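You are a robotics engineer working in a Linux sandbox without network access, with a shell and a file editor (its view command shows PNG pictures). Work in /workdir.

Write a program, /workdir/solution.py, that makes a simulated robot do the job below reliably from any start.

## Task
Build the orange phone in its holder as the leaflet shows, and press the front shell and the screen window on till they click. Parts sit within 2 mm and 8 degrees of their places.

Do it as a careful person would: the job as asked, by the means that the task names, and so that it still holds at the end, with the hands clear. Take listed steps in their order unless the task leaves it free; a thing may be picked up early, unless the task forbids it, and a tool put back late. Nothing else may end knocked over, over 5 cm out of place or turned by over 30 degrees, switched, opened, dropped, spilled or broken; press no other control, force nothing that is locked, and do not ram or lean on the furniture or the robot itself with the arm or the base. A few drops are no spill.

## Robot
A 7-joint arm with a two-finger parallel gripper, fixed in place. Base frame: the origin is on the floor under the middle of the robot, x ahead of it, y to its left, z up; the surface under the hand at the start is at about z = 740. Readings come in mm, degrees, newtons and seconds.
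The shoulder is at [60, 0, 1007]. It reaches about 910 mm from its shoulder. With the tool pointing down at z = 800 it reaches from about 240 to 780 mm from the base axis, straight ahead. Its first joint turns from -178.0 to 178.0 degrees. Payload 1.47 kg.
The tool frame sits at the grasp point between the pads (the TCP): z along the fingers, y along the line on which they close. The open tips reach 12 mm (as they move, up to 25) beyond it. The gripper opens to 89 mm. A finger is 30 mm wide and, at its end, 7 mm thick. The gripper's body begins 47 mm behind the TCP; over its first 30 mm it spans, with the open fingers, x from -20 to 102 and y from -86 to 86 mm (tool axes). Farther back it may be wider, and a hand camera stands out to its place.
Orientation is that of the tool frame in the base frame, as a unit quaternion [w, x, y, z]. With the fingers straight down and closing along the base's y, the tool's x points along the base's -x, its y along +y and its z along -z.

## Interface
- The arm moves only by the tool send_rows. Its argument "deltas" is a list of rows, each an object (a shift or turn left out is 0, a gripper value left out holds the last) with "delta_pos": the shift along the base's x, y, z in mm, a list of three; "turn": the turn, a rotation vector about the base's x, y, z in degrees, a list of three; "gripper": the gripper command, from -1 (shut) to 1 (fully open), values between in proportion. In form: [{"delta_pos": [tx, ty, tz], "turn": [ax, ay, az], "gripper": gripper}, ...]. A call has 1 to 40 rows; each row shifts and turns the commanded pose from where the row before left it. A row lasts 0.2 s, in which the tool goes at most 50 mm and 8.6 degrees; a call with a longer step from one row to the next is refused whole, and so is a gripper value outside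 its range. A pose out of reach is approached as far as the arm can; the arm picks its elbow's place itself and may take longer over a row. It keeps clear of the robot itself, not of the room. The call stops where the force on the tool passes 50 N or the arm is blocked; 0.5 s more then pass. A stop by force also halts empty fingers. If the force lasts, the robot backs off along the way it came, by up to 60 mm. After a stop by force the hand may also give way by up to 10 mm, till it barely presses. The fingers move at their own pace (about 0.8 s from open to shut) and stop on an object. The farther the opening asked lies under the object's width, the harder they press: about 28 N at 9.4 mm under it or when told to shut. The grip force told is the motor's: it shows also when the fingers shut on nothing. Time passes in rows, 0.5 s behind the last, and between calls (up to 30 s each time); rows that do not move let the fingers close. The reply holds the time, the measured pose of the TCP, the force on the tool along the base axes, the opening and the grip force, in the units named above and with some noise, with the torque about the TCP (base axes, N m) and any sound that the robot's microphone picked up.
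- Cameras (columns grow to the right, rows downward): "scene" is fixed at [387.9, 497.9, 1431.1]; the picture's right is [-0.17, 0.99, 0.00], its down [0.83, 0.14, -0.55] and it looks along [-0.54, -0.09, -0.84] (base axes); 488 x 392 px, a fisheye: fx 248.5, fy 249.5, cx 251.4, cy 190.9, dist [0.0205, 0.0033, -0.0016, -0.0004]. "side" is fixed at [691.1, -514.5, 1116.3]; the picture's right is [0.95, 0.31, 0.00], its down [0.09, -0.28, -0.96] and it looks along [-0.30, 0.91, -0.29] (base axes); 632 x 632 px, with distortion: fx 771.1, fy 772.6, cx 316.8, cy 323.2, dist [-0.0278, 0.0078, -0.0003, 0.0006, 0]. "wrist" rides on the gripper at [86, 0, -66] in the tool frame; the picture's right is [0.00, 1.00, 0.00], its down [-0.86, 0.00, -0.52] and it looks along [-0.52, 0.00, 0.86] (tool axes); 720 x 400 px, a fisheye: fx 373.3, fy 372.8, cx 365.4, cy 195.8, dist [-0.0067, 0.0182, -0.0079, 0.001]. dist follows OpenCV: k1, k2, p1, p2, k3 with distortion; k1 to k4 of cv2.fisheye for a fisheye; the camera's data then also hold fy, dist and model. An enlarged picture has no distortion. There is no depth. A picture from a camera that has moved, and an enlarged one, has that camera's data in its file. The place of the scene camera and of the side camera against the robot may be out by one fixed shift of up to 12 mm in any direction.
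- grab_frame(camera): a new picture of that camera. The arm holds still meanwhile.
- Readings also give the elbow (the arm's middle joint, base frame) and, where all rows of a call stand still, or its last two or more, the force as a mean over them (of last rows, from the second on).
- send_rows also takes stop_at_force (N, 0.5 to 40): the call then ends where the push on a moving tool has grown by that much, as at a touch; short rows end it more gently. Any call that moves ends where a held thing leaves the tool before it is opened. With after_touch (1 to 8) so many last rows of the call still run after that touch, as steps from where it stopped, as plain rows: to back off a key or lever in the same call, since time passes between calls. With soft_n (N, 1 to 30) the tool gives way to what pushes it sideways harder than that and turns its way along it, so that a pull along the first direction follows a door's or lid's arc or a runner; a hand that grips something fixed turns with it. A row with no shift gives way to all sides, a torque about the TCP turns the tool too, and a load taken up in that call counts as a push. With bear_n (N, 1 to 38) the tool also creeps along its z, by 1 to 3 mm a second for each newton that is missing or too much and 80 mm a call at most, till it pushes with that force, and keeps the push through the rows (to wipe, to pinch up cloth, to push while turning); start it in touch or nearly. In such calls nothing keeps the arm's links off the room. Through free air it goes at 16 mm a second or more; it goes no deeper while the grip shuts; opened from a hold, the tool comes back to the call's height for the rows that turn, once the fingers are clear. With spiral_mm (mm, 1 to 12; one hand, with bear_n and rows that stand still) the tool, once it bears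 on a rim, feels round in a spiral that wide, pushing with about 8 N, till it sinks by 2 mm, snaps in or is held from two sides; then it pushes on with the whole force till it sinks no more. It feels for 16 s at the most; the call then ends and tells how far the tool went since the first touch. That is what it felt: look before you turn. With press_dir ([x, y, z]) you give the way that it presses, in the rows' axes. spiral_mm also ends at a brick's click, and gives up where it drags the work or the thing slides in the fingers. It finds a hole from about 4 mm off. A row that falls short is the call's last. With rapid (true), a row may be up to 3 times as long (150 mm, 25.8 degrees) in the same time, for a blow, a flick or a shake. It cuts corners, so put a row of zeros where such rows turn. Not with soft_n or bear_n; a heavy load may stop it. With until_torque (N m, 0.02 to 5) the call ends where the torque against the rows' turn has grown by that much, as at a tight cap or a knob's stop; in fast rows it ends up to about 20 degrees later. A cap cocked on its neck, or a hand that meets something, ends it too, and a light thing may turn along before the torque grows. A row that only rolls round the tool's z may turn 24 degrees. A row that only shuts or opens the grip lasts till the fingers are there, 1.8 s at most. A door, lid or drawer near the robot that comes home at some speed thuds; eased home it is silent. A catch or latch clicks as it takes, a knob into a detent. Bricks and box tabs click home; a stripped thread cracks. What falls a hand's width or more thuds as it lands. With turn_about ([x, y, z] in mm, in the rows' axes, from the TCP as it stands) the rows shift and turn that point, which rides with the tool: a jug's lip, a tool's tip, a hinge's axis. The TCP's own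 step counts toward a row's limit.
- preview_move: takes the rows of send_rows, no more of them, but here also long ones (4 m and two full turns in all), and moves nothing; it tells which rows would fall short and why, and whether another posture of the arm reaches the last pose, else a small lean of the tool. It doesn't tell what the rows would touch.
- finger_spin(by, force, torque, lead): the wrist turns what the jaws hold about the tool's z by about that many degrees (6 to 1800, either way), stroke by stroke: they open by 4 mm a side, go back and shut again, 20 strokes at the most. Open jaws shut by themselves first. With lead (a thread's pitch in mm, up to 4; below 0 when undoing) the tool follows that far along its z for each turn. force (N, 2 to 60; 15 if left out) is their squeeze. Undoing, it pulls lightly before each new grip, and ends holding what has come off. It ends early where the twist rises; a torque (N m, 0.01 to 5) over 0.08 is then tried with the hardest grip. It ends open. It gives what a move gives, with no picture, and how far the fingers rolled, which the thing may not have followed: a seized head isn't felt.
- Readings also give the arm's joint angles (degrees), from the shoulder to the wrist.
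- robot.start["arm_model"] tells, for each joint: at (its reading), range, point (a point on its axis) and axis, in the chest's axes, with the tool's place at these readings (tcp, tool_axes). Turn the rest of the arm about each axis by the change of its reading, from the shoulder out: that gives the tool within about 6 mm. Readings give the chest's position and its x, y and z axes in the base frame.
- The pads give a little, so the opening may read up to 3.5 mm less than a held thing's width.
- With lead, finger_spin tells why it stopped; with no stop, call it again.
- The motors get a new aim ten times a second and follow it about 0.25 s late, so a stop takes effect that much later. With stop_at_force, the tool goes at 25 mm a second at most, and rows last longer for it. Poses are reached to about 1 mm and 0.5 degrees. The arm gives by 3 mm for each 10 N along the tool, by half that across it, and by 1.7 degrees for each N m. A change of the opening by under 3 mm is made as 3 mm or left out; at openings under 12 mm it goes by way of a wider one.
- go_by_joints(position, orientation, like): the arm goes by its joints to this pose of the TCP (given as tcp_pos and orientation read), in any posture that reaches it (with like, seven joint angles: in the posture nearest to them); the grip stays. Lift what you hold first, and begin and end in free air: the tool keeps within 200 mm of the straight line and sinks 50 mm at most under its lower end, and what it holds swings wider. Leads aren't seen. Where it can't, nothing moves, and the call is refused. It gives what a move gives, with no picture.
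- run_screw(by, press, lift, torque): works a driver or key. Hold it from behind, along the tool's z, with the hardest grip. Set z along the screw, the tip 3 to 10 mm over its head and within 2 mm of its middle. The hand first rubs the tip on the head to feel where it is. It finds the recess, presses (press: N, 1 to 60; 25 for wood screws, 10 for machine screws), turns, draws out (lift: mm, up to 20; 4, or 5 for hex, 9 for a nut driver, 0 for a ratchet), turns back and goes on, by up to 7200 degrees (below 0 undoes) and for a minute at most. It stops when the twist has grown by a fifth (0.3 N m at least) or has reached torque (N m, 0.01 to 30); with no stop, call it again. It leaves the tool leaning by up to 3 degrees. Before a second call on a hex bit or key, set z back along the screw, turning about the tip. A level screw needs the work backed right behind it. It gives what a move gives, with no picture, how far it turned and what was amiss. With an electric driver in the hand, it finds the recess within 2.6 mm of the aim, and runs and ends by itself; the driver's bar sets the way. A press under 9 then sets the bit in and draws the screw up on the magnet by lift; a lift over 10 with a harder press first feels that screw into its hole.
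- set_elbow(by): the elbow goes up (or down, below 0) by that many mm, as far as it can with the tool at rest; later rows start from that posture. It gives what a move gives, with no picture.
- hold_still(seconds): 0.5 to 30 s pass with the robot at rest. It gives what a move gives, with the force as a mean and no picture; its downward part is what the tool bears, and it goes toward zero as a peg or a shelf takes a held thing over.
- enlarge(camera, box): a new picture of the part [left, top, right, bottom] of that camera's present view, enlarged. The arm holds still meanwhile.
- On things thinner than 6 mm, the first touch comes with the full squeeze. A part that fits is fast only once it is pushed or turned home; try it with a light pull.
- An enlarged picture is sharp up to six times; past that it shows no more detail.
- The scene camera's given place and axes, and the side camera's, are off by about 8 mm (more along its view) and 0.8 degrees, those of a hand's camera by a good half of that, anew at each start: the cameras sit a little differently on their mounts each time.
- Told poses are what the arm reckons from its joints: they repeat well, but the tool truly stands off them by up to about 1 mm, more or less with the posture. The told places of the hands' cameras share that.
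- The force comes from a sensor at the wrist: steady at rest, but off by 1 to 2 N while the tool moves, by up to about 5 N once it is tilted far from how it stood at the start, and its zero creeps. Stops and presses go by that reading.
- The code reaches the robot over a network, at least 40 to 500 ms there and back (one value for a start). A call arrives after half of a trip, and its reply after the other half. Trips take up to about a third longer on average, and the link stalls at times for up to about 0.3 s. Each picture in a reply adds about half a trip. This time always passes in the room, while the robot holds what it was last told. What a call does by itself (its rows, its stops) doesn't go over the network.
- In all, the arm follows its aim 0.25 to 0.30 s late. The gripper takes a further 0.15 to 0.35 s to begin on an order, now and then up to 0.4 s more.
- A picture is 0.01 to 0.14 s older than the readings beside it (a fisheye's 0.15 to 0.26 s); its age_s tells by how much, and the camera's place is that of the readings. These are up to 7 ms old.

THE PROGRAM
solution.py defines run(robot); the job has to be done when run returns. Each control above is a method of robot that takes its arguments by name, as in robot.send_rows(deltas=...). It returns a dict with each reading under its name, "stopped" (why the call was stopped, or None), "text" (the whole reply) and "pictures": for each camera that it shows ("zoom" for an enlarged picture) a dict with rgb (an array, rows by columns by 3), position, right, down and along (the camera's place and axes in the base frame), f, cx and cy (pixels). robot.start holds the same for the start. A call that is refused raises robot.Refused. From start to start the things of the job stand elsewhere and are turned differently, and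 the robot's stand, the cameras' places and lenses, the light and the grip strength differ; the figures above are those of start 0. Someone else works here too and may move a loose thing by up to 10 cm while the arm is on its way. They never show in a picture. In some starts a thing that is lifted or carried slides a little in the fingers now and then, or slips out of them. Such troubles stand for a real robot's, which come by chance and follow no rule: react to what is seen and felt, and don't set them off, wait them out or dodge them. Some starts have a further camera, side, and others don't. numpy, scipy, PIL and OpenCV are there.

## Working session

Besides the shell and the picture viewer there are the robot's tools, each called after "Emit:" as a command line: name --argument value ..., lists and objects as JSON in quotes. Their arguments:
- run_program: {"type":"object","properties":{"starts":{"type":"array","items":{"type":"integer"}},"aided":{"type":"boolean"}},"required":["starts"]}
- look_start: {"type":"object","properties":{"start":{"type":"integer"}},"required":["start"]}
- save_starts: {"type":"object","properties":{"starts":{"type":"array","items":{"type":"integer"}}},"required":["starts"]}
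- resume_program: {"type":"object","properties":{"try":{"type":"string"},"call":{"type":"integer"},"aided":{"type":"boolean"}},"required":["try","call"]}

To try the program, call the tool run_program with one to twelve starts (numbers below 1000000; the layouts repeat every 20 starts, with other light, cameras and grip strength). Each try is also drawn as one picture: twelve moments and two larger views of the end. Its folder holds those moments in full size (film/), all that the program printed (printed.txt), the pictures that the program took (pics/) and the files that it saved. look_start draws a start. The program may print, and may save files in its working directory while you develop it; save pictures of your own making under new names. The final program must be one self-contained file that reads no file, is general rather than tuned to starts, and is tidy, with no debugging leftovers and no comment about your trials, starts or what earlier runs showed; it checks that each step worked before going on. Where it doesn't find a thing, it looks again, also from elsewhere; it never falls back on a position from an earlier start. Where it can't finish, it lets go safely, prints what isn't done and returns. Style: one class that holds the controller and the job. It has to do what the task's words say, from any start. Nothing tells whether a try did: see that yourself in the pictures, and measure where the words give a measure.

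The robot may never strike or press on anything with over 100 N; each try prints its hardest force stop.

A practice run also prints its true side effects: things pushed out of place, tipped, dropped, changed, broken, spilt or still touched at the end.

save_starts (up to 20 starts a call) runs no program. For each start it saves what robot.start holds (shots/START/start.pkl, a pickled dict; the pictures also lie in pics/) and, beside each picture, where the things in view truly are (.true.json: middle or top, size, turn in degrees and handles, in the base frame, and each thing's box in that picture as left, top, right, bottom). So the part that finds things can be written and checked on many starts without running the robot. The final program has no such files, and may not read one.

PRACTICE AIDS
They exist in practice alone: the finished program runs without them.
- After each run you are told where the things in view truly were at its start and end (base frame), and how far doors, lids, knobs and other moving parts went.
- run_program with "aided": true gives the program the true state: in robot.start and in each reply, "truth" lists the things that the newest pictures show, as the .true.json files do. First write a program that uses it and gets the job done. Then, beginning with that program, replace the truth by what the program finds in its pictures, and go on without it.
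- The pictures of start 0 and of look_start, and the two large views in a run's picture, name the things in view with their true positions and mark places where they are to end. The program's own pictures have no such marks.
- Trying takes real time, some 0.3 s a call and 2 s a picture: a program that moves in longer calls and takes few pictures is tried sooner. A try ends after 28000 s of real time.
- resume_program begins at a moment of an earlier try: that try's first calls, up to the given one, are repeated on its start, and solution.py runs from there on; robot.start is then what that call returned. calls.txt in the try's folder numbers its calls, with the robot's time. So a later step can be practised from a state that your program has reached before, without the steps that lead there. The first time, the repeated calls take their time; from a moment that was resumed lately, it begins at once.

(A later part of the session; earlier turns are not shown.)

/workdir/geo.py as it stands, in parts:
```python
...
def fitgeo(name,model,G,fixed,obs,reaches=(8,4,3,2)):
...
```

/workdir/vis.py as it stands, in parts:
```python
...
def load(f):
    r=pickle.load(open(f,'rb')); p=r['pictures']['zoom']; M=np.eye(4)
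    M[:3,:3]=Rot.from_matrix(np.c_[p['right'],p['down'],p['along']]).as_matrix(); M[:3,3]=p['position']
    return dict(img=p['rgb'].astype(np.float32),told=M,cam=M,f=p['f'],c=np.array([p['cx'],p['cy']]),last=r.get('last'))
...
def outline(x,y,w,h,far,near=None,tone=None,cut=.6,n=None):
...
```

View /workdir/start0/pics/000_wrist.png

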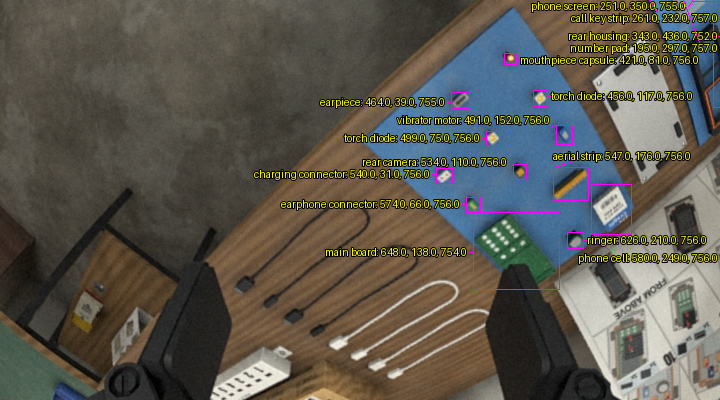

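View /workdir/start0/pics/000_side.png

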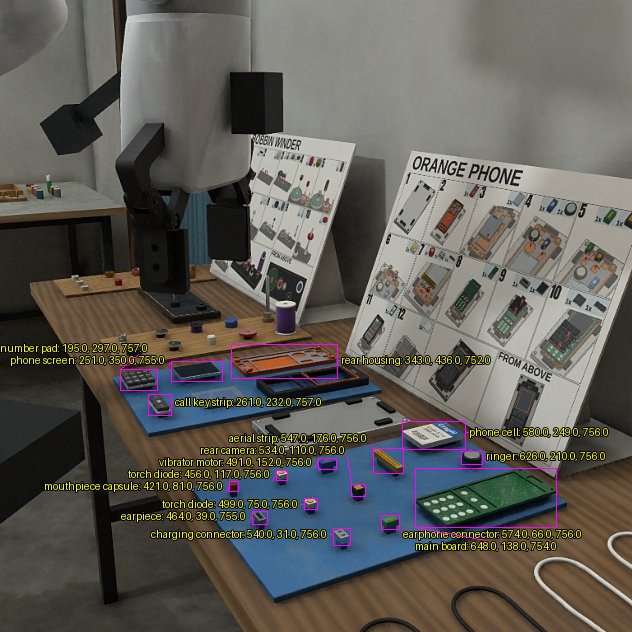

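```bash
cd /workdir; cat cal1.py; echo ------; cat geo.py; echo ------; cat geo2.py; ls runs/004_start5 runs/005_start5 runs/007_start17 v
```

```text
from vis import *
np.set_printoptions(precision=2,suppress=True,linewidth=160)
d='runs/007_start17/'; vs=[load(d+f'cal_{k}.pkl') for k in range(15)]
def holder(g):
    sx,sy,sw,sl,ey,ew,el,h=g
    return np.vstack([outline(a*sx,b*sy,sw,sl,h,0,DARK,1,(5,10)) for a in(-1,1) for b in(-1,1)]+[outline(0,b*ey,ew,el,h,0,DARK,1,(14,5)) for b in(-1,1)])
G=[33.3,48,8,20,72.3,30,8,4]
# independent pose per view, then hand-eye
from scipy.ndimage import minimum_filter
Ms=[]
for v in vs:
    best=None; E=holder(G)
    g=cv2.GaussianBlur(v['img'].mean(2),(0,0),1.5)
    for yaw in np.arange(-50,-39,1.5):
      for dx in np.arange(-12,13,1.5):
        for dy in np.arange(-12,13,1.5):
            M=T((529+dx,192+dy,750),(0,0,yaw)); L=pts(E,M,v); nn=np.c_[E[:,2:4],0*E[:,0]]*1.5
            a=proj(v,ap(M,L+nn)).astype(int).clip(0,719); b=proj(v,ap(M,L-nn)).astype(int).clip(0,719)
            s=(g[a[:,1],a[:,0]]-g[b[:,1],b[:,0]]).sum()
            if best is None or s>best[0]: best=(s,M)
    M0=best[1]; x,e,n=solve(np.zeros(6),lambda x,i:(E,M0@V(x),v['told']),[v],(10,5,3,2)); M=M0@V(x); Ms.append(M)
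    print(M[:3,3],Rot.from_matrix(M[:3,:3]).as_euler('zyx',degrees=True),round(e,2),n)
pickle.dump(Ms,open('Ms.pkl','wb'))
def build(x,i): return holder(x[:8]),Ms[i]@V(x[8+6*i:14+6*i]),vs[i]['told']
x,e,n=solve(np.r_[G,np.zeros(90)],build,vs,(3,2),prior=lambda x:np.array([(x[4]-72.3)*100]))
print(x[:8],e,n)
Ms=[Ms[i]@V(x[8+6*i:14+6*i]) for i in range(15)]
obs=[np.linalg.inv(v['told'])@M for v,M in zip(vs,Ms)]
C=np.array([[a,b,0] for a in(-40,40) for b in(-70,70)],float)
for sel in (range(15),range(10)):
    def res(y,s=sel): return np.concatenate([(ap(vs[i]['told']@V(y[:6])@obs[i],C*1)-ap(Ms[0]@V(y[6:12]),C)).ravel() for i in s])
    y=least_squares(res,np.zeros(12)).x; print(y[:6],(Ms[0]@V(y[6:]))[:3,3]); print(res(y,range(15)).reshape(15,4,3).mean(1).T)
    if len(sel)==15: np.save('he17.npy',y[:6])
------
from vis import *
import sys
np.set_printoptions(precision=2,suppress=True,linewidth=160)
he17=V(np.load('he17.npy'))
def holder(): return np.vstack([outline(a*33.3,b*48,7.92,19.9,3.3,0,DARK,1,(5,10)) for a in(-1,1) for b in(-1,1)]+[outline(0,b*72.3,29.9,7.92,3.3,0,DARK,1,(14,5)) for b in(-1,1)])
def coarse(E,M0,v,span=6,step=.5,yaws=(-1.5,0,1.5)):
    g=cv2.GaussianBlur(v['img'],(0,0),2); best=(-1e9,None)
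    for yaw in yaws:
        M1=M0@T(r=(0,0,yaw)); L=pts(E,M1,v); nn=np.c_[E[:,2:4],0*E[:,0]]*.4
        D=np.array([[a,b,0] for a in np.arange(-span,span+.1,step) for b in np.arange(-span,span+.1,step)])
        a=proj(v,ap(M1,L+nn+D[:,None])).astype(int).clip(0,719); b=proj(v,ap(M1,L-nn+D[:,None])).astype(int).clip(0,719)
        d=g[b[...,1],b[...,0]]-g[a[...,1],a[...,0]]
        s=np.tanh(np.where(E[:,6:9].any(1),(d*E[:,6:9]).sum(2),np.linalg.norm(d,axis=2)/1.7)/30).sum(1)
        k=s.argmax()
        if s[k]>best[0]: best=(s[k],M1@T(D[k]))
    return best[1]
def cal5():
    fs=['runs/004_start5/z_holder.pkl','runs/005_start5/o_holder.pkl','runs/005_start5/o_holder2.pkl','runs/006_start5/f_0.3.pkl','runs/006_start5/f_-0.5.pkl']
    vs=[load(f) for f in fs]; E=holder(); Ms=[]
    for v in vs:
        M0=coarse(E,T((468,-138,750),(0,0,-90.5)),v,12,.7); x,e,n=solve(np.zeros(6),lambda x,i:(E,M0@V(x),v['told']),[v],(12,6,3,2)); Ms.append(M0@V(x)); print(Ms[-1][:3,3],e,n)
    obs=[np.linalg.inv(v['told'])@M for v,M in zip(vs,Ms)]; C=np.array([[a,b,0] for a in(-40,40) for b in(-70,70)],float)
    res=lambda y: np.r_[np.concatenate([(ap(vs[i]['told']@V(y[:6])@obs[i],C)-ap(Ms[0]@V(y[6:12]),C)).ravel() for i in range(len(vs))]),(Ms[0]@V(y[6:12]))[2,3]-750.6]
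    y=least_squares(res,np.zeros(12)).x; print(y[:6],(Ms[0]@V(y[6:]))[:3,3],abs(res(y)).max()); np.save('he5.npy',y[:6])
def fitgeo(name,model,G,fixed,obs,reaches=(8,4,3,2)):
    keys=[k for k in G if k not in fixed]; vs=[];Ms=[]
    for f,pose in obs:
        v=load(f); v['cam']=v['base']=v['told']@(he17 if '17' in f else V(np.load('he5.npy'))); E=model(G)
        M0=coarse(E,T(pose[:3],(0,0,pose[3])),v)
        x,e,n=solve(np.zeros(6),lambda x,i:(E,M0@V(x),v['base']),[v],(10,5,3),prior=lambda x:x*[0,0,3,10,10,0]); vs.append(v); Ms.append(M0@V(x))
    K=len(keys)
    def gg(x): return {**G,**dict(zip(keys,x[:K]))}
    def build(x,i): return model(gg(x)),Ms[i]@V(x[K+6*i:K+6*i+6]),vs[i]['base']
    x0=np.r_[[G[k] for k in keys],np.zeros(6*len(vs))]
    def prior(x):
        o=[(x[:K]-x0[:K])*.3]
        for i in range(len(vs)):
            M=build(x,i)[1] if False else Ms[i]@V(x[K+6*i:K+6*i+6]); o.append([(M[2,3]-obs[i][1][2])*2,M[2,0]*800,M[2,1]*800])
        return np.concatenate(o)
    x,e,n=solve(x0,build,vs,reaches,prior); g=gg(x)
    print(name,' '.join('%s=%.2f'%kv for kv in g.items()),'err %.2f n %d'%(e,n))
    print('   z',[round(build(x,i)[1][2,3],2) for i in range(len(vs))], 'xy',[build(x,i)[1][:2,3].round(1).tolist() for i in range(len(vs))])
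    ims=[draw(vs[i],*build(x,i)[:2]) for i in range(len(vs))]; cv2.imwrite(f'v/g_{name}.png',np.hstack(ims)); return g
A='runs/007_start17/'; B='runs/004_start5/'; C='runs/005_start5/'
NB=(0,0,-1); OR=(.5,0,-.5)
def housing(g):
    E=[]
    for k in ('cell','vib','cam','jack','led1','led2','chg','aer'): E.append(outline(g[k+'x'],g[k+'y'],g[k+'w'],g[k+'h'],g['deck'],None,NB,.8))
    for k in ('ring','mic'): E.append(outline(g[k+'x'],g[k+'y'],g[k+'w'],None,g['deck'],None,NB))
    E.append(outline(0,0,g['iw'],g['ih'],g['deck'],g['rim'],(-.5,0,.5),9,(14,30)))
    E.append(outline(0,0,58,136,g['rim'],0,OR,6,(20,40)))
    return np.vstack(E)
if __name__=='__main__':
    if 'cal' in sys.argv: cal5()
    G=dict(deck=4.5,rim=6.5,iw=53.6,ih=131.6)
    for k,(x,y,w,h) in dict(cell=(0,-14,38.6,56.6),vib=(16,27,8.6,16.6),cam=(1.5,47.3,10.6,10.6),jack=(-19.5,48,8.6,13.6),led1=(-11,60,9.6,9.6),led2=(11,60,9.6,9.6),chg=(-7,-60.3,13.6,8.6),aer=(0,-49,44.6,8.6),ring=(-12,28,20.6,0),mic=(11,-60.4,8.6,0)).items():
        G.update({k+'x':x,k+'y':y,k+'w':w}); 
        if h: G[k+'h']=h
    p17=(424,383,746.2,-45); p5=(516,71,746.5,-92)
    fitgeo('housing',housing,G,(),[(A+'hous1_a.pkl',p17),(A+'hous2_a.pkl',p17),(B+'zz_hous_1.pkl',p5),(B+'z_hous.pkl',p5),(C+'o_hous.pkl',p5),(C+'o_hous2.pkl',p5)])
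------
from geo import *
import sys
def P17(x,y,z=753,a=-47): return (x,y,z-.2,a)
def P5(x,y,z=753,a=-91): return (x,y,z,a)
def o(n,p17,p5,ab='ab',extra=()): return [(A+f'{n}_{k}.pkl',p17) for k in ab]+([(C+f'o_{n}.pkl',p5)] if p5 else [])+list(extra)
def body(g,tone=None,cut=.9): return outline(0,0,g['w'],g.get('h'),g['t'],0,tone,cut)
def decal(g,tone,cut=.4): return outline(0,0,g['dw'],g.get('dh'),g['dz'],None,tone,cut)
J={}
J['mic']=(lambda g:np.vstack([body(g,OR),decal(g,(0,1,0))]),dict(w=8,t=6,dw=4.6,dz=6),('w',),o('mic',P17(514,8),P5(303,-256)))
J['ear']=(lambda g:np.vstack([body(g,OR),decal(g,DARK)]),dict(w=15,h=7,t=4,dw=11,dh=3.6,dz=4),('w',),o('ear',P17(554,-35),P5(302,-316)))
J['led']=(lambda g:np.vstack([body(g,OR),decal(g,NB)]),dict(w=9,h=9,t=5,dw=6.4,dz=5.5),('w',),o('led',P17(550,43),P5(353,-256)))
J['vib']=(lambda g:np.vstack([body(g,(-1,0,.3)),decal(g,(1,0,0))]),dict(w=8,h=16,t=6,dw=5,dh=7,dz=6),('h',),o('vib',P17(587,77),P5(403,-257)))
J['cam']=(lambda g:np.vstack([body(g,NB),decal(g,(1,0,0))]),dict(w=10,h=10,t=6,dw=7,dh=7,dz=6),('w',),o('cam',P17(628,33),P5(402,-317)))
J['chg']=(lambda g:np.vstack([body(g,(1,0,0))]+[outline(a*g['dx'],0,g['dw'],g['dh'],g['dz'],None,DARK,.3,(4,6)) for a in(-1,1)]),dict(w=13,h=8,t=6,dx=3,dw=1.5,dh=3,dz=6),('w',),o('chg',P17(630,-47),P5(350,-376)))
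J['jack']=(lambda g:np.vstack([body(g,(0,.5,-.5)),decal(g,(1,0,0))]),dict(w=8,h=13,t=6,dw=2,dh=9,dz=6),('h',),o('jack',P17(666,-14),P5(398,-377)))
J['aerial']=(lambda g:np.vstack([body(g,OR)]+[outline(0,a*g['dy'],g['dw'],g['dh'],g['dz'],None,(.3,-1,0),.3,(12,2)) for a in(-1,1)]),dict(w=44,h=8,t=6,dy=2,dw=36,dh=1.2,dz=6),('w',),o('aerial',P17(644,97),P5(459,-281)))
J['ringer']=(lambda g:np.vstack([body(g,NB),outline(0,0,g['dw'],None,g['dz'],g['t'],LIGHT)]),dict(w=20,t=4.8,dw=16,dz=6),('w',),o('ringer',P17(724,128),P5(538,-314),'a',[(B+'z_board.pkl',P5(538,-314))]))
J['cell']=(lambda g:np.vstack([body(g,(1,0,0))]+[outline(g['px']+g['pd']*k,g['py'],g['pw'],g['ph'],g['t'],None,OR,.4,(4,4)) for k in(-1,0,1)]+[outline(0,g['by']+50,36,100,g['t'],None,(-1,0,0),1)[24:36]]),dict(w=38,h=56,t=6,px=-7,pd=5,py=26.4,pw=3,ph=3,by=11.5),('w',),o('cell',P17(681,169),P5(535,-254),'a',[(B+'z_board.pkl',P5(535,-254))]))
J['screen']=(lambda g:np.vstack([outline(0,0,g['w'],g['h'],g['t'],None,(1,0,0)),outline(0,g['dy'],g['dw'],g['dh'],g['t'],None,DARK)]),dict(w=44,h=56,t=4,dw=41.5,dh=52.5,dy=0),('w','t'),[(A+'screen_a.pkl',P17(334,293,a=-45)),(C+'o_scr.pkl',P5(390,76,a=-92)),(B+'z_win.pkl',P5(390,76,a=-92))])
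J['window']=(lambda g:body(g,(1,0,0)),dict(w=46.5,h=55.5,t=1),(),[(A+'window_a.pkl',P17(399,227,a=-45)),(C+'o_win.pkl',P5(386,-16,a=-92))])
def keys(g,rows): return np.vstack([body(g,(1,0,0)),outline(0,0,g['kw'],g['kh'],g['kz'],g['t'],DARK,2.5)])
J['number']=(lambda g:keys(g,4),dict(w=44,h=37,t=1.5,kw=41.5,kh=34.5,kz=7),('w',),[(A+'number_a.pkl',P17(280,239,a=-45)),(C+'o_num.pkl',P5(313,80,a=-92)),(B+'z_win.pkl',P5(313,80,a=-92))])
J['call']=(lambda g:keys(g,1),dict(w=44,h=16,t=1.5,kw=41.5,kh=13.5,kz=7),('w',),[(A+'call_a.pkl',P17(347,176,a=-45)),(C+'o_call.pkl',P5(312,-13,a=-92))])
for n in (sys.argv[1:] or J):
    try: fitgeo(n,*J[n])
    except Exception as e: print(n,'failed',e)
runs/004_start5:
calls.txt
film
film.png
leaf.pkl
leafA_0_0.pkl
leafA_0_1.pkl
leafA_0_2.pkl
leafA_0_3.pkl
leafA_0_4.pkl
leafA_1_0.pkl
leafA_1_1.pkl
leafA_1_2.pkl
leafA_1_3.pkl
leafA_1_4.pkl
leafA_2_0.pkl
leafA_2_1.pkl
leafA_2_2.pkl
leafA_2_3.pkl
leafA_2_4.pkl
pics
printed.txt
solution.py
w_board.pkl
w_cell.pkl
w_holder.pkl
w_hous.pkl
w_scr.pkl
w_shell.pkl
w_small.pkl
w_win.pkl
z_board.pkl
z_cell.pkl
z_holder.pkl
z_hous.pkl
z_scr.pkl
z_shell.pkl
z_small.pkl
z_win.pkl
zz_board_0.pkl
zz_board_1.pkl
zz_board_2.pkl
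zz_cell_0.pkl
zz_cell_1.pkl
zz_cell_2.pkl
zz_holder_0.pkl
zz_holder_1.pkl
zz_holder_2.pkl
zz_hous_0.pkl
zz_hous_1.pkl
zz_hous_2.pkl
zz_scr_0.pkl
zz_scr_1.pkl
zz_scr_2.pkl
zz_shell_0.pkl
zz_shell_1.pkl
zz_shell_2.pkl
zz_small_0.pkl
zz_small_1.pkl
zz_small_2.pkl
zz_win_0.pkl
zz_win_1.pkl
zz_win_2.pkl

runs/005_start5:
calls.txt
film
film.png
leaf.pkl
leafA_0_0.pkl
leafA_0_1.pkl
leafA_0_2.pkl
leafA_0_3.pkl
leafA_0_4.pkl
leafA_1_0.pkl
leafA_1_1.pkl
leafA_1_2.pkl
leafA_1_3.pkl
leafA_1_4.pkl
leafA_2_0.pkl
leafA_2_1.pkl
leafA_2_2.pkl
leafA_2_3.pkl
leafA_2_4.pkl
leafA_3_0.pkl
leafA_3_1.pkl
leafA_3_2.pkl
leafA_3_3.pkl
leafA_3_4.pkl
o_aerial.pkl
o_board.pkl
o_board2.pkl
o_call.pkl
o_cam.pkl
o_cell.pkl
o_chg.pkl
o_ear.pkl
o_holder.pkl
o_holder2.pkl
o_hous.pkl
o_hous2.pkl
o_jack.pkl
o_led.pkl
o_mic.pkl
o_num.pkl
o_ringer.pkl
o_scr.pkl
o_shell.pkl
o_shell2.pkl
o_vib.pkl
o_win.pkl
pics
printed.txt
solution.py

runs/007_start17:
aerial_a.pkl
aerial_b.pkl
board1_a.pkl
board1_b.pkl
board2_a.pkl
cal_0.pkl
cal_1.pkl
cal_10.pkl
cal_11.pkl
cal_12.pkl
cal_13.pkl
cal_14.pkl
cal_2.pkl
cal_3.pkl
cal_4.pkl
cal_5.pkl
cal_6.pkl
cal_7.pkl
cal_8.pkl
cal_9.pkl
call_a.pkl
call_b.pkl
calls.txt
cam_a.pkl
cam_b.pkl
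cell_a.pkl
chg_a.pkl
chg_b.pkl
ear_a.pkl
ear_b.pkl
ex_0.pkl
ex_1.pkl
ex_2.pkl
ex_3.pkl
ex_4.pkl
ex_5.pkl
ex_6.pkl
ex_7.pkl
ex_8.pkl
ex_9.pkl
film
film.png
hous1_a.pkl
hous1_b.pkl
hous2_a.pkl
jack_a.pkl
jack_b.pkl
led_a.pkl
led_b.pkl
mic_a.pkl
mic_b.pkl
number_a.pkl
number_b.pkl
pics
printed.txt
ringer_a.pkl
screen_a.pkl
screen_b.pkl
shell1_a.pkl
shell1_b.pkl
shell2_a.pkl
solution.py
vib_a.pkl
vib_b.pkl
window_a.pkl
window_b.pkl

v:
a.png
all_scene.png
all_side.png
all_wrist.png
b.png
g_aerial.png
g_call.png
g_cam.png
g_cell.png
g_chg.png
g_ear.png
g_housing.png
g_jack.png
g_led.png
g_mic.png
g_number.png
g_ringer.png
g_screen.png
g_vib.png
g_window.png
leaf.png
leaf_s.png
```

```bash
cd /workdir; cat > sheet.py <<'E'
import sys,pickle,cv2,numpy as np
def im(f):
    r=pickle.load(open(f,'rb')); p=r['pictures']; a=(p.get('zoom') or p['wrist'])['rgb']
    return (255*(a/255)**.8).astype(np.uint8)[:,:,::-1]
out=sys.argv[1]; cols=int(sys.argv[2]); sc=float(sys.argv[3]); ims=[cv2.resize(im(f),None,fx=sc,fy=sc,interpolation=cv2.INTER_AREA) for f in sys.argv[4:]]
while len(ims)%cols: ims.append(ims[0]*0)
cv2.imwrite(out,np.vstack([np.hstack(ims[i:i+cols]) for i in range(0,len(ims),cols)]))
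E
python sheet.py v/a.png 3 0.9 runs/007_start17/{board1_a,board2_a,board1_b}.pkl runs/005_start5/{o_board,o_board2}.pkl runs/004_start5/z_board.pkl
python sheet.py v/b.png 3 0.9 runs/007_start17/{shell1_a,shell2_a,shell1_b}.pkl runs/005_start5/{o_shell,o_shell2}.pkl runs/004_start5/z_shell.pkl
```

```text
(no output)
```

View /workdir/v/a.png

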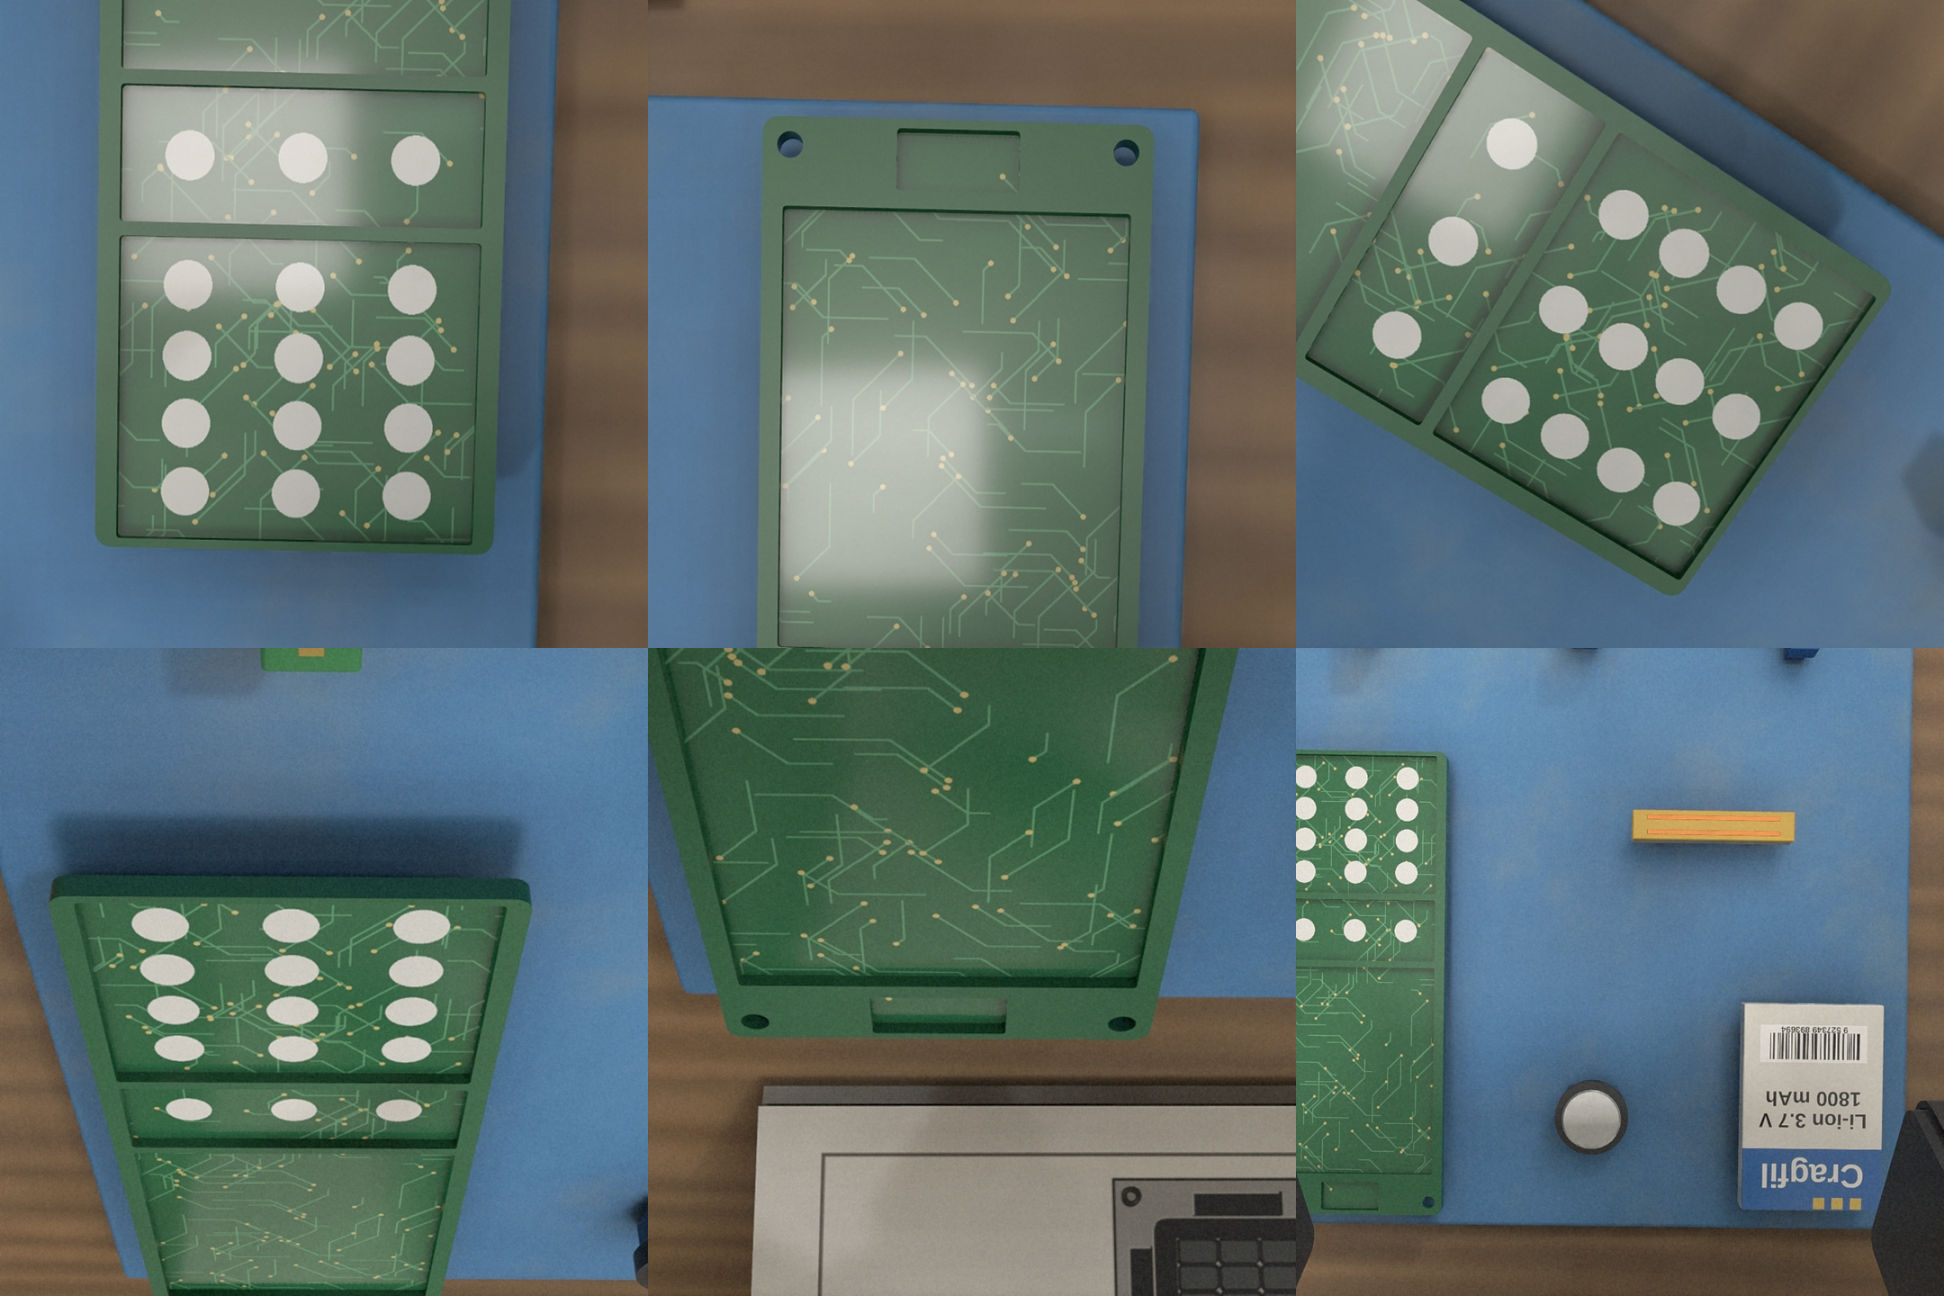

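View /workdir/v/b.png

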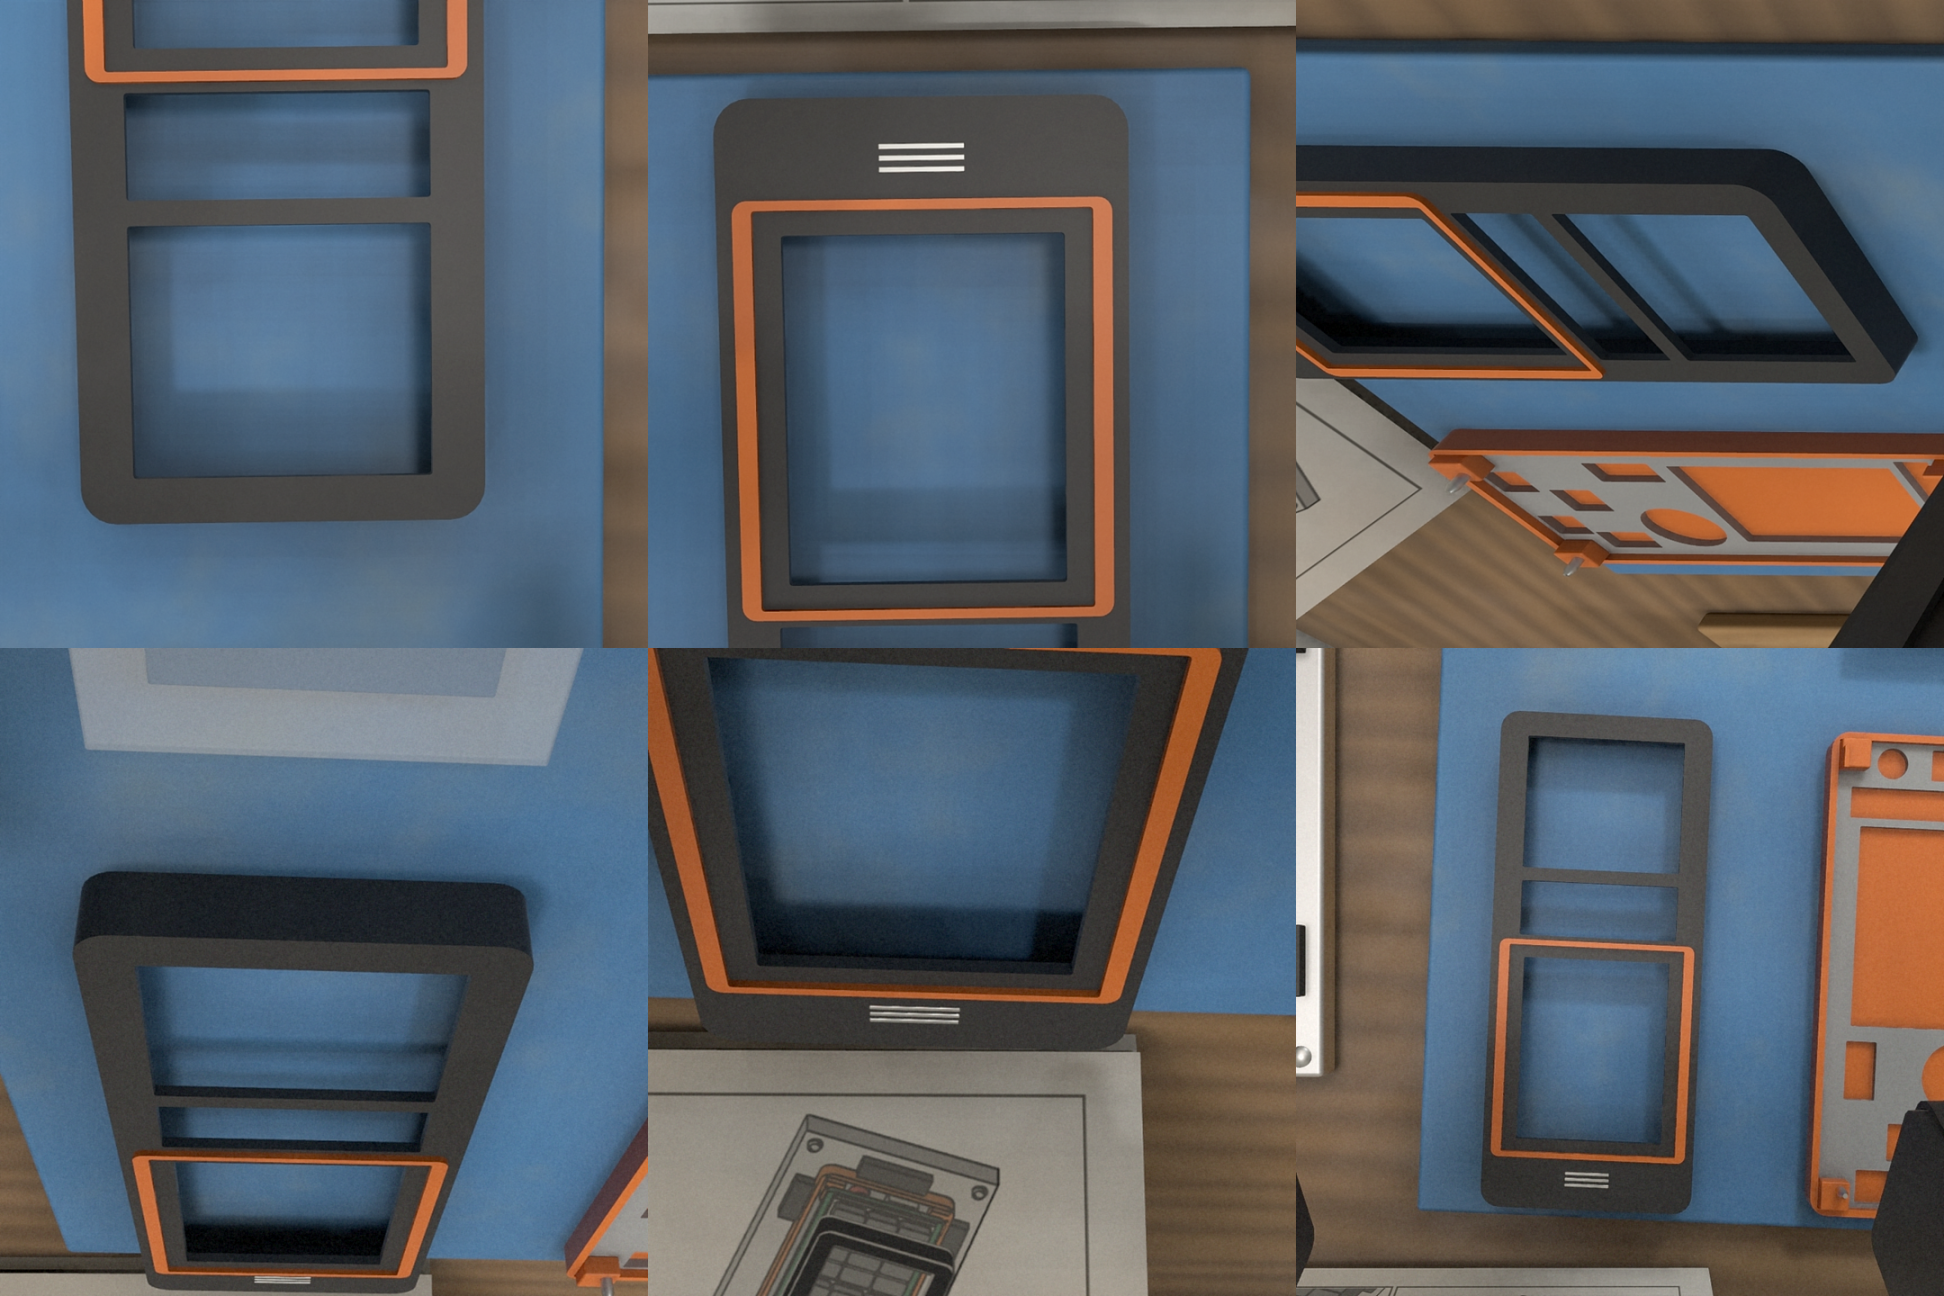

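```bash
cd /workdir; cat > geo3.py <<'E'
from geo import *
import sys, json
def board(g):
    E=[outline(0,0,g['w'],g['h'],g['t'],0,(0,.3,-1),3,(16,40))]
    for k in ('num','call','scr','ear'): E.append(outline(0,g[k+'y'],g[k+'w'],g[k+'h'],g['t'],None,None,1.5))
    for a in (-1,0,1):
        for k in range(4): E.append(outline(a*g['dx'],g['d0']+k*g['dy'],g['dw'],None,g['f'],None,LIGHT,n=(6,)))
        E.append(outline(a*g['dx'],g['d4'],g['dw'],None,g['f'],None,LIGHT,n=(6,)))
    for a in(-1,1): E.append(outline(a*g['hx'],g['hy'],g['hw'],None,g['t'],None,None,n=(8,)))
    return np.vstack(E)
def shell(g):
    E=[outline(0,0,g['w'],g['h'],g['t'],0,(0,0,-1),7,(16,40))]
    E.append(outline(0,g['by'],g['bw'],g['bh'],g['bz'],g['t'],OR,3))
    E.append(outline(0,g['by'],g['iw'],g['ih'],g['t'],g['bz'],(-.5,0,.5),1.5))
    for k in ('num','call','scr'): E.append(outline(0,g[k+'y'],g[k+'w'],g[k+'h'],g['u'],g['t'],(0,0,1),1.5))
    for k in (-1,0,1): E.append(outline(0,g['gy']+k*g['gd'],g['gw'],g['gh'],g['t'],None,LIGHT,.3,(8,1)))
    return np.vstack(E)
print([ (t['name'],t.get('middle') or t.get('top'),t.get('turn')) for t in (lambda j: j if isinstance(j,list) else list(j.values())[0])(json.load(open('shots/17/pics/'+[f for f in __import__('os').listdir('shots/17/pics') if f.endswith('scene.true.json')][0]))) if 'board' in t['name']])
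E
python geo3.py; cat shots/5/pics/*scene.true.json | head -c 1500; grep -i board runs/007_start17/printed.txt | head
```

```text
{"time_s": 0.0, "things": [{"name": "rear housing", "centre": [516.0, 71.0, 752.0], "size": [58.0, 136.0, 13.0], "yaw": -92.0, "tilt": 0, "foot_top_z": [746.0, 759.0], "box": [426, 220, 454, 266]}, {"name": "phone cell", "centre": [535.0, -254.0, 756.0], "size": [38.0, 56.0, 6.0], "yaw": -91.0, "tilt": 0, "foot_top_z": [753.0, 759.0], "box": [357, 285, 379, 310]}, {"name": "ringer", "centre": [538.0, -314.0, 756.0], "size": [20.0, 20.0, 6.0], "yaw": -91.0, "tilt": 0, "foot_top_z": [753.0, 759.0], "box": [347, 304, 355, 312]}, {"name": "vibrator motor", "centre": [403.0, -257.0, 756.0], "size": [8.0, 16.0, 6.0], "yaw": -91.0, "tilt": 0, "foot_top_z": [753.0, 759.0]}, {"name": "rear camera", "centre": [402.0, -317.0, 756.0], "size": [10.0, 10.0, 6.0], "yaw": -91.0, "tilt": 0, "foot_top_z": [753.0, 759.0]}, {"name": "torch diode", "centre": [353.0, -256.0, 756.0], "size": [9.0, 9.0, 6.0], "yaw": -91.0, "tilt": 0, "foot_top_z": [753.0, 759.0]}, {"name": "torch diode", "centre": [352.0, -316.0, 756.0], "size": [9.0, 9.0, 6.0], "yaw": -91.0, "tilt": 0, "foot_top_z": [753.0, 759.0]}, {"name": "earphone connector", "centre": [398.0, -377.0, 756.0], "size": [8.0, 13.0, 6.0], "yaw": -91.0, "tilt": 0, "foot_top_z": [753.0, 759.0]}, {"name": "aerial strip", "centre": [459.0, -281.0, 756.0], "size": [44.0, 8.0, 6.0], "yaw": -91.0, "tilt": 0, "foot_top_z": [753.0, 759.0], "box": [345, 275, 359, 284]}, {"name": "charging connector", "centre": [350.0, -376.0, 756.0], "size": [13.0, 8.0, 6.0]Traceback (most recent call last):
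  File "/workdir/geo3.py", line 18, in <module>
    print([ (t['name'],t.get('middle') or t.get('top'),t.get('turn')) for t in (lambda j: j if isinstance(j,list) else list(j.values())[0])(json.load(open('shots/17/pics/'+[f for f in __import__('os').listdir('shots/17/pics') if f.endswith('scene.true.json')][0]))) if 'board' in t['name']])
                                                                               ~~~~~~~~~~~~~~~~~~~~~~~~~~~~~~~~~~~~~~~~~~~~~~~~~~~~~~~~~~~~^^^^^^^^^^^^^^^^^^^^^^^^^^^^^^^^^^^^^^^^^^^^^^^^^^^^^^^^^^^^^^^^^^^^^^^^^^^^^^^^^^^^^^^^^^^^^^^^^^^^^^^^^^^^^^^^^^^^^^^^^^^^^^
TypeError: 'float' object is not iterable
```

```bash
cd /workdir; sed -i '$d' geo3.py; python - <<'E'
import json,glob
for s in (5,17):
    d={}
    for f in glob.glob(f'shots/{s}/pics/*.true.json'):
        for t in json.load(open(f))['things']: d[(t['name'],tuple(t['centre']))]=t
    for k,t in sorted(d.items()): print(s,t['name'],t['centre'],t['size'],t['yaw'],t['foot_top_z'])
E
cat >> geo3.py <<'E'
if 'board' in sys.argv:
    G=dict(w=50,h=127,t=3,f=1.5,numy=-43.7,numw=44.7,numh=37.7,cally=-14.5,callw=44.7,callh=16.7,scry=24,scrw=44.7,scrh=56.7,eary=58,earw=15.7,earh=7.7,dx=14,d0=-56.5,dy=8.6,dw=6,d4=-14.5,hx=21.5,hy=59.5,hw=3.2)
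    p17=(B17[0],B17[1],752.8,-47) if 0 else None
E
```

```text
5 aerial strip [459.0, -281.0, 756.0] [44.0, 8.0, 6.0] -91.0 [753.0, 759.0]
5 call key strip [312.0, -13.0, 757.0] [44.0, 16.0, 7.0] -92.0 [753.0, 760.0]
5 charging connector [350.0, -376.0, 756.0] [13.0, 8.0, 6.0] -91.0 [753.0, 759.0]
5 earphone connector [398.0, -377.0, 756.0] [8.0, 13.0, 6.0] -91.0 [753.0, 759.0]
5 earpiece [302.0, -316.0, 755.0] [15.0, 7.0, 4.0] -91.0 [753.0, 757.0]
5 main board [502.0, -380.0, 754.0] [50.0, 127.0, 3.0] -91.0 [753.0, 756.0]
5 mouthpiece capsule [303.0, -256.0, 756.0] [8.0, 8.0, 6.0] -91.0 [753.0, 759.0]
5 number pad [313.0, 80.0, 757.0] [44.0, 37.0, 7.0] -92.0 [753.0, 760.0]
5 phone cell [535.0, -254.0, 756.0] [38.0, 56.0, 6.0] -91.0 [753.0, 759.0]
5 phone screen [390.0, 76.0, 755.0] [44.0, 56.0, 4.0] -92.0 [753.0, 757.0]
5 rear camera [402.0, -317.0, 756.0] [10.0, 10.0, 6.0] -91.0 [753.0, 759.0]
5 rear housing [516.0, 71.0, 752.0] [58.0, 136.0, 13.0] -92.0 [746.0, 759.0]
5 ringer [538.0, -314.0, 756.0] [20.0, 20.0, 6.0] -91.0 [753.0, 759.0]
5 torch diode [352.0, -316.0, 756.0] [9.0, 9.0, 6.0] -91.0 [753.0, 759.0]
5 torch diode [353.0, -256.0, 756.0] [9.0, 9.0, 6.0] -91.0 [753.0, 759.0]
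5 vibrator motor [403.0, -257.0, 756.0] [8.0, 16.0, 6.0] -91.0 [753.0, 759.0]
17 aerial strip [644.0, 97.0, 756.0] [44.0, 8.0, 6.0] -47.0 [753.0, 759.0]
17 call key strip [347.0, 176.0, 757.0] [44.0, 16.0, 7.0] -45.0 [753.0, 760.0]
17 charging connector [630.0, -47.0, 756.0] [13.0, 8.0, 6.0] -47.0 [753.0, 759.0]
17 earphone connector [666.0, -14.0, 756.0] [8.0, 13.0, 6.0] -47.0 [753.0, 759.0]
17 earpiece [554.0, -35.0, 755.0] [15.0, 7.0, 4.0] -47.0 [753.0, 757.0]
17 main board [743.0, 55.0, 754.0] [50.0, 127.0, 3.0] -47.0 [753.0, 756.0]
17 mouthpiece capsule [514.0, 8.0, 756.0] [8.0, 8.0, 6.0] -47.0 [753.0, 759.0]
17 number pad [280.0, 239.0, 757.0] [44.0, 37.0, 7.0] -45.0 [753.0, 760.0]
17 phone cell [681.0, 169.0, 756.0] [38.0, 56.0, 6.0] -47.0 [753.0, 759.0]
17 phone screen [334.0, 293.0, 755.0] [44.0, 56.0, 4.0] -45.0 [753.0, 757.0]
17 rear camera [628.0, 33.0, 756.0] [10.0, 10.0, 6.0] -47.0 [753.0, 759.0]
17 rear housing [424.0, 383.0, 752.0] [58.0, 136.0, 13.0] -45.0 [746.0, 759.0]
17 ringer [724.0, 128.0, 756.0] [20.0, 20.0, 6.0] -47.0 [753.0, 759.0]
17 torch diode [550.0, 43.0, 756.0] [9.0, 9.0, 6.0] -47.0 [753.0, 759.0]
17 torch diode [591.0, -1.0, 756.0] [9.0, 9.0, 6.0] -47.0 [753.0, 759.0]
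17 vibrator motor [587.0, 77.0, 756.0] [8.0, 16.0, 6.0] -47.0 [753.0, 759.0]
```

```bash
cd /workdir; sed -i '$d' geo3.py; cat >> geo3.py <<'E'
    p17=(743,55,752.8,-47); p5=(502,-380,753,-91)
    fitgeo('board',board,G,('w',),[(A+'board1_a.pkl',p17),(A+'board2_a.pkl',p17),(A+'board1_b.pkl',p17),(C+'o_board.pkl',p5),(C+'o_board2.pkl',p5),(B+'z_board.pkl',p5)],(14,8,4,3,2))
if 'shell' in sys.argv:
    G=dict(w=58,h=136,t=10,u=8.5,bz=11,by=22.5,bw=52.9,bh=59.3,iw=47.4,ih=56.2,numy=-43.7,numw=42.4,numh=34.8,cally=-15.4,callw=42.3,callh=14.8,scry=22.5,scrw=39.4,scrh=49.1,gy=58.5,gd=1.6,gw=12,gh=.7)
    p17=(490,313,745.8,-45); p5=(516,-21,746,-93)
    fitgeo('shell',shell,G,('w',),[(A+'shell1_a.pkl',p17),(A+'shell2_a.pkl',p17),(A+'shell1_b.pkl',p17),(C+'o_shell.pkl',p5),(C+'o_shell2.pkl',p5),(B+'z_shell.pkl',p5)],(14,8,4,3,2))
E
python geo3.py board shell; python -c "
import cv2,numpy as np
for n in ('board','shell'):
    a=cv2.imread(f'v/g_{n}.png'); cv2.imwrite(f'v/g_{n}.png',cv2.resize(np.vstack([a[:,:2160],a[:,2160:]]),None,fx=.8,fy=.8,interpolation=cv2.INTER_AREA))"
```

```text
board w=50.00 h=127.02 t=3.02 f=1.50 numy=-43.52 numw=44.71 numh=37.70 cally=-14.63 callw=44.68 callh=16.63 scry=23.95 scrw=44.71 scrh=56.82 eary=57.36 earw=15.74 earh=9.99 dx=14.00 d0=-56.52 dy=8.65 dw=6.09 d4=-14.56 hx=21.48 hy=59.99 hw=3.25 err 0.15 n 1775
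   z [np.float64(752.57), np.float64(752.36), np.float64(752.44), np.float64(753.57), np.float64(753.2), np.float64(752.56)] xy [[743.3, 55.6], [743.4, 55.3], [743.3, 55.3], [501.8, -379.8], [502.0, -379.1], [501.5, -379.4]]
shell w=58.00 h=135.99 t=9.86 u=8.05 bz=11.03 by=24.01 bw=53.05 bh=59.42 iw=47.96 ih=56.76 numy=-43.47 numw=42.77 numh=35.88 cally=-14.48 callw=42.78 callh=14.94 scry=23.96 scrw=39.85 scrh=49.85 gy=59.57 gd=1.60 gw=11.95 gh=0.71 err 0.14 n 1611
   z [np.float64(745.86), np.float64(745.74), np.float64(746.45), np.float64(746.21), np.float64(746.49), np.float64(745.86)] xy [[488.8, 317.7], [488.7, 317.8], [488.6, 317.3], [512.3, -20.7], [511.9, -21.0], [511.9, -21.1]]
```

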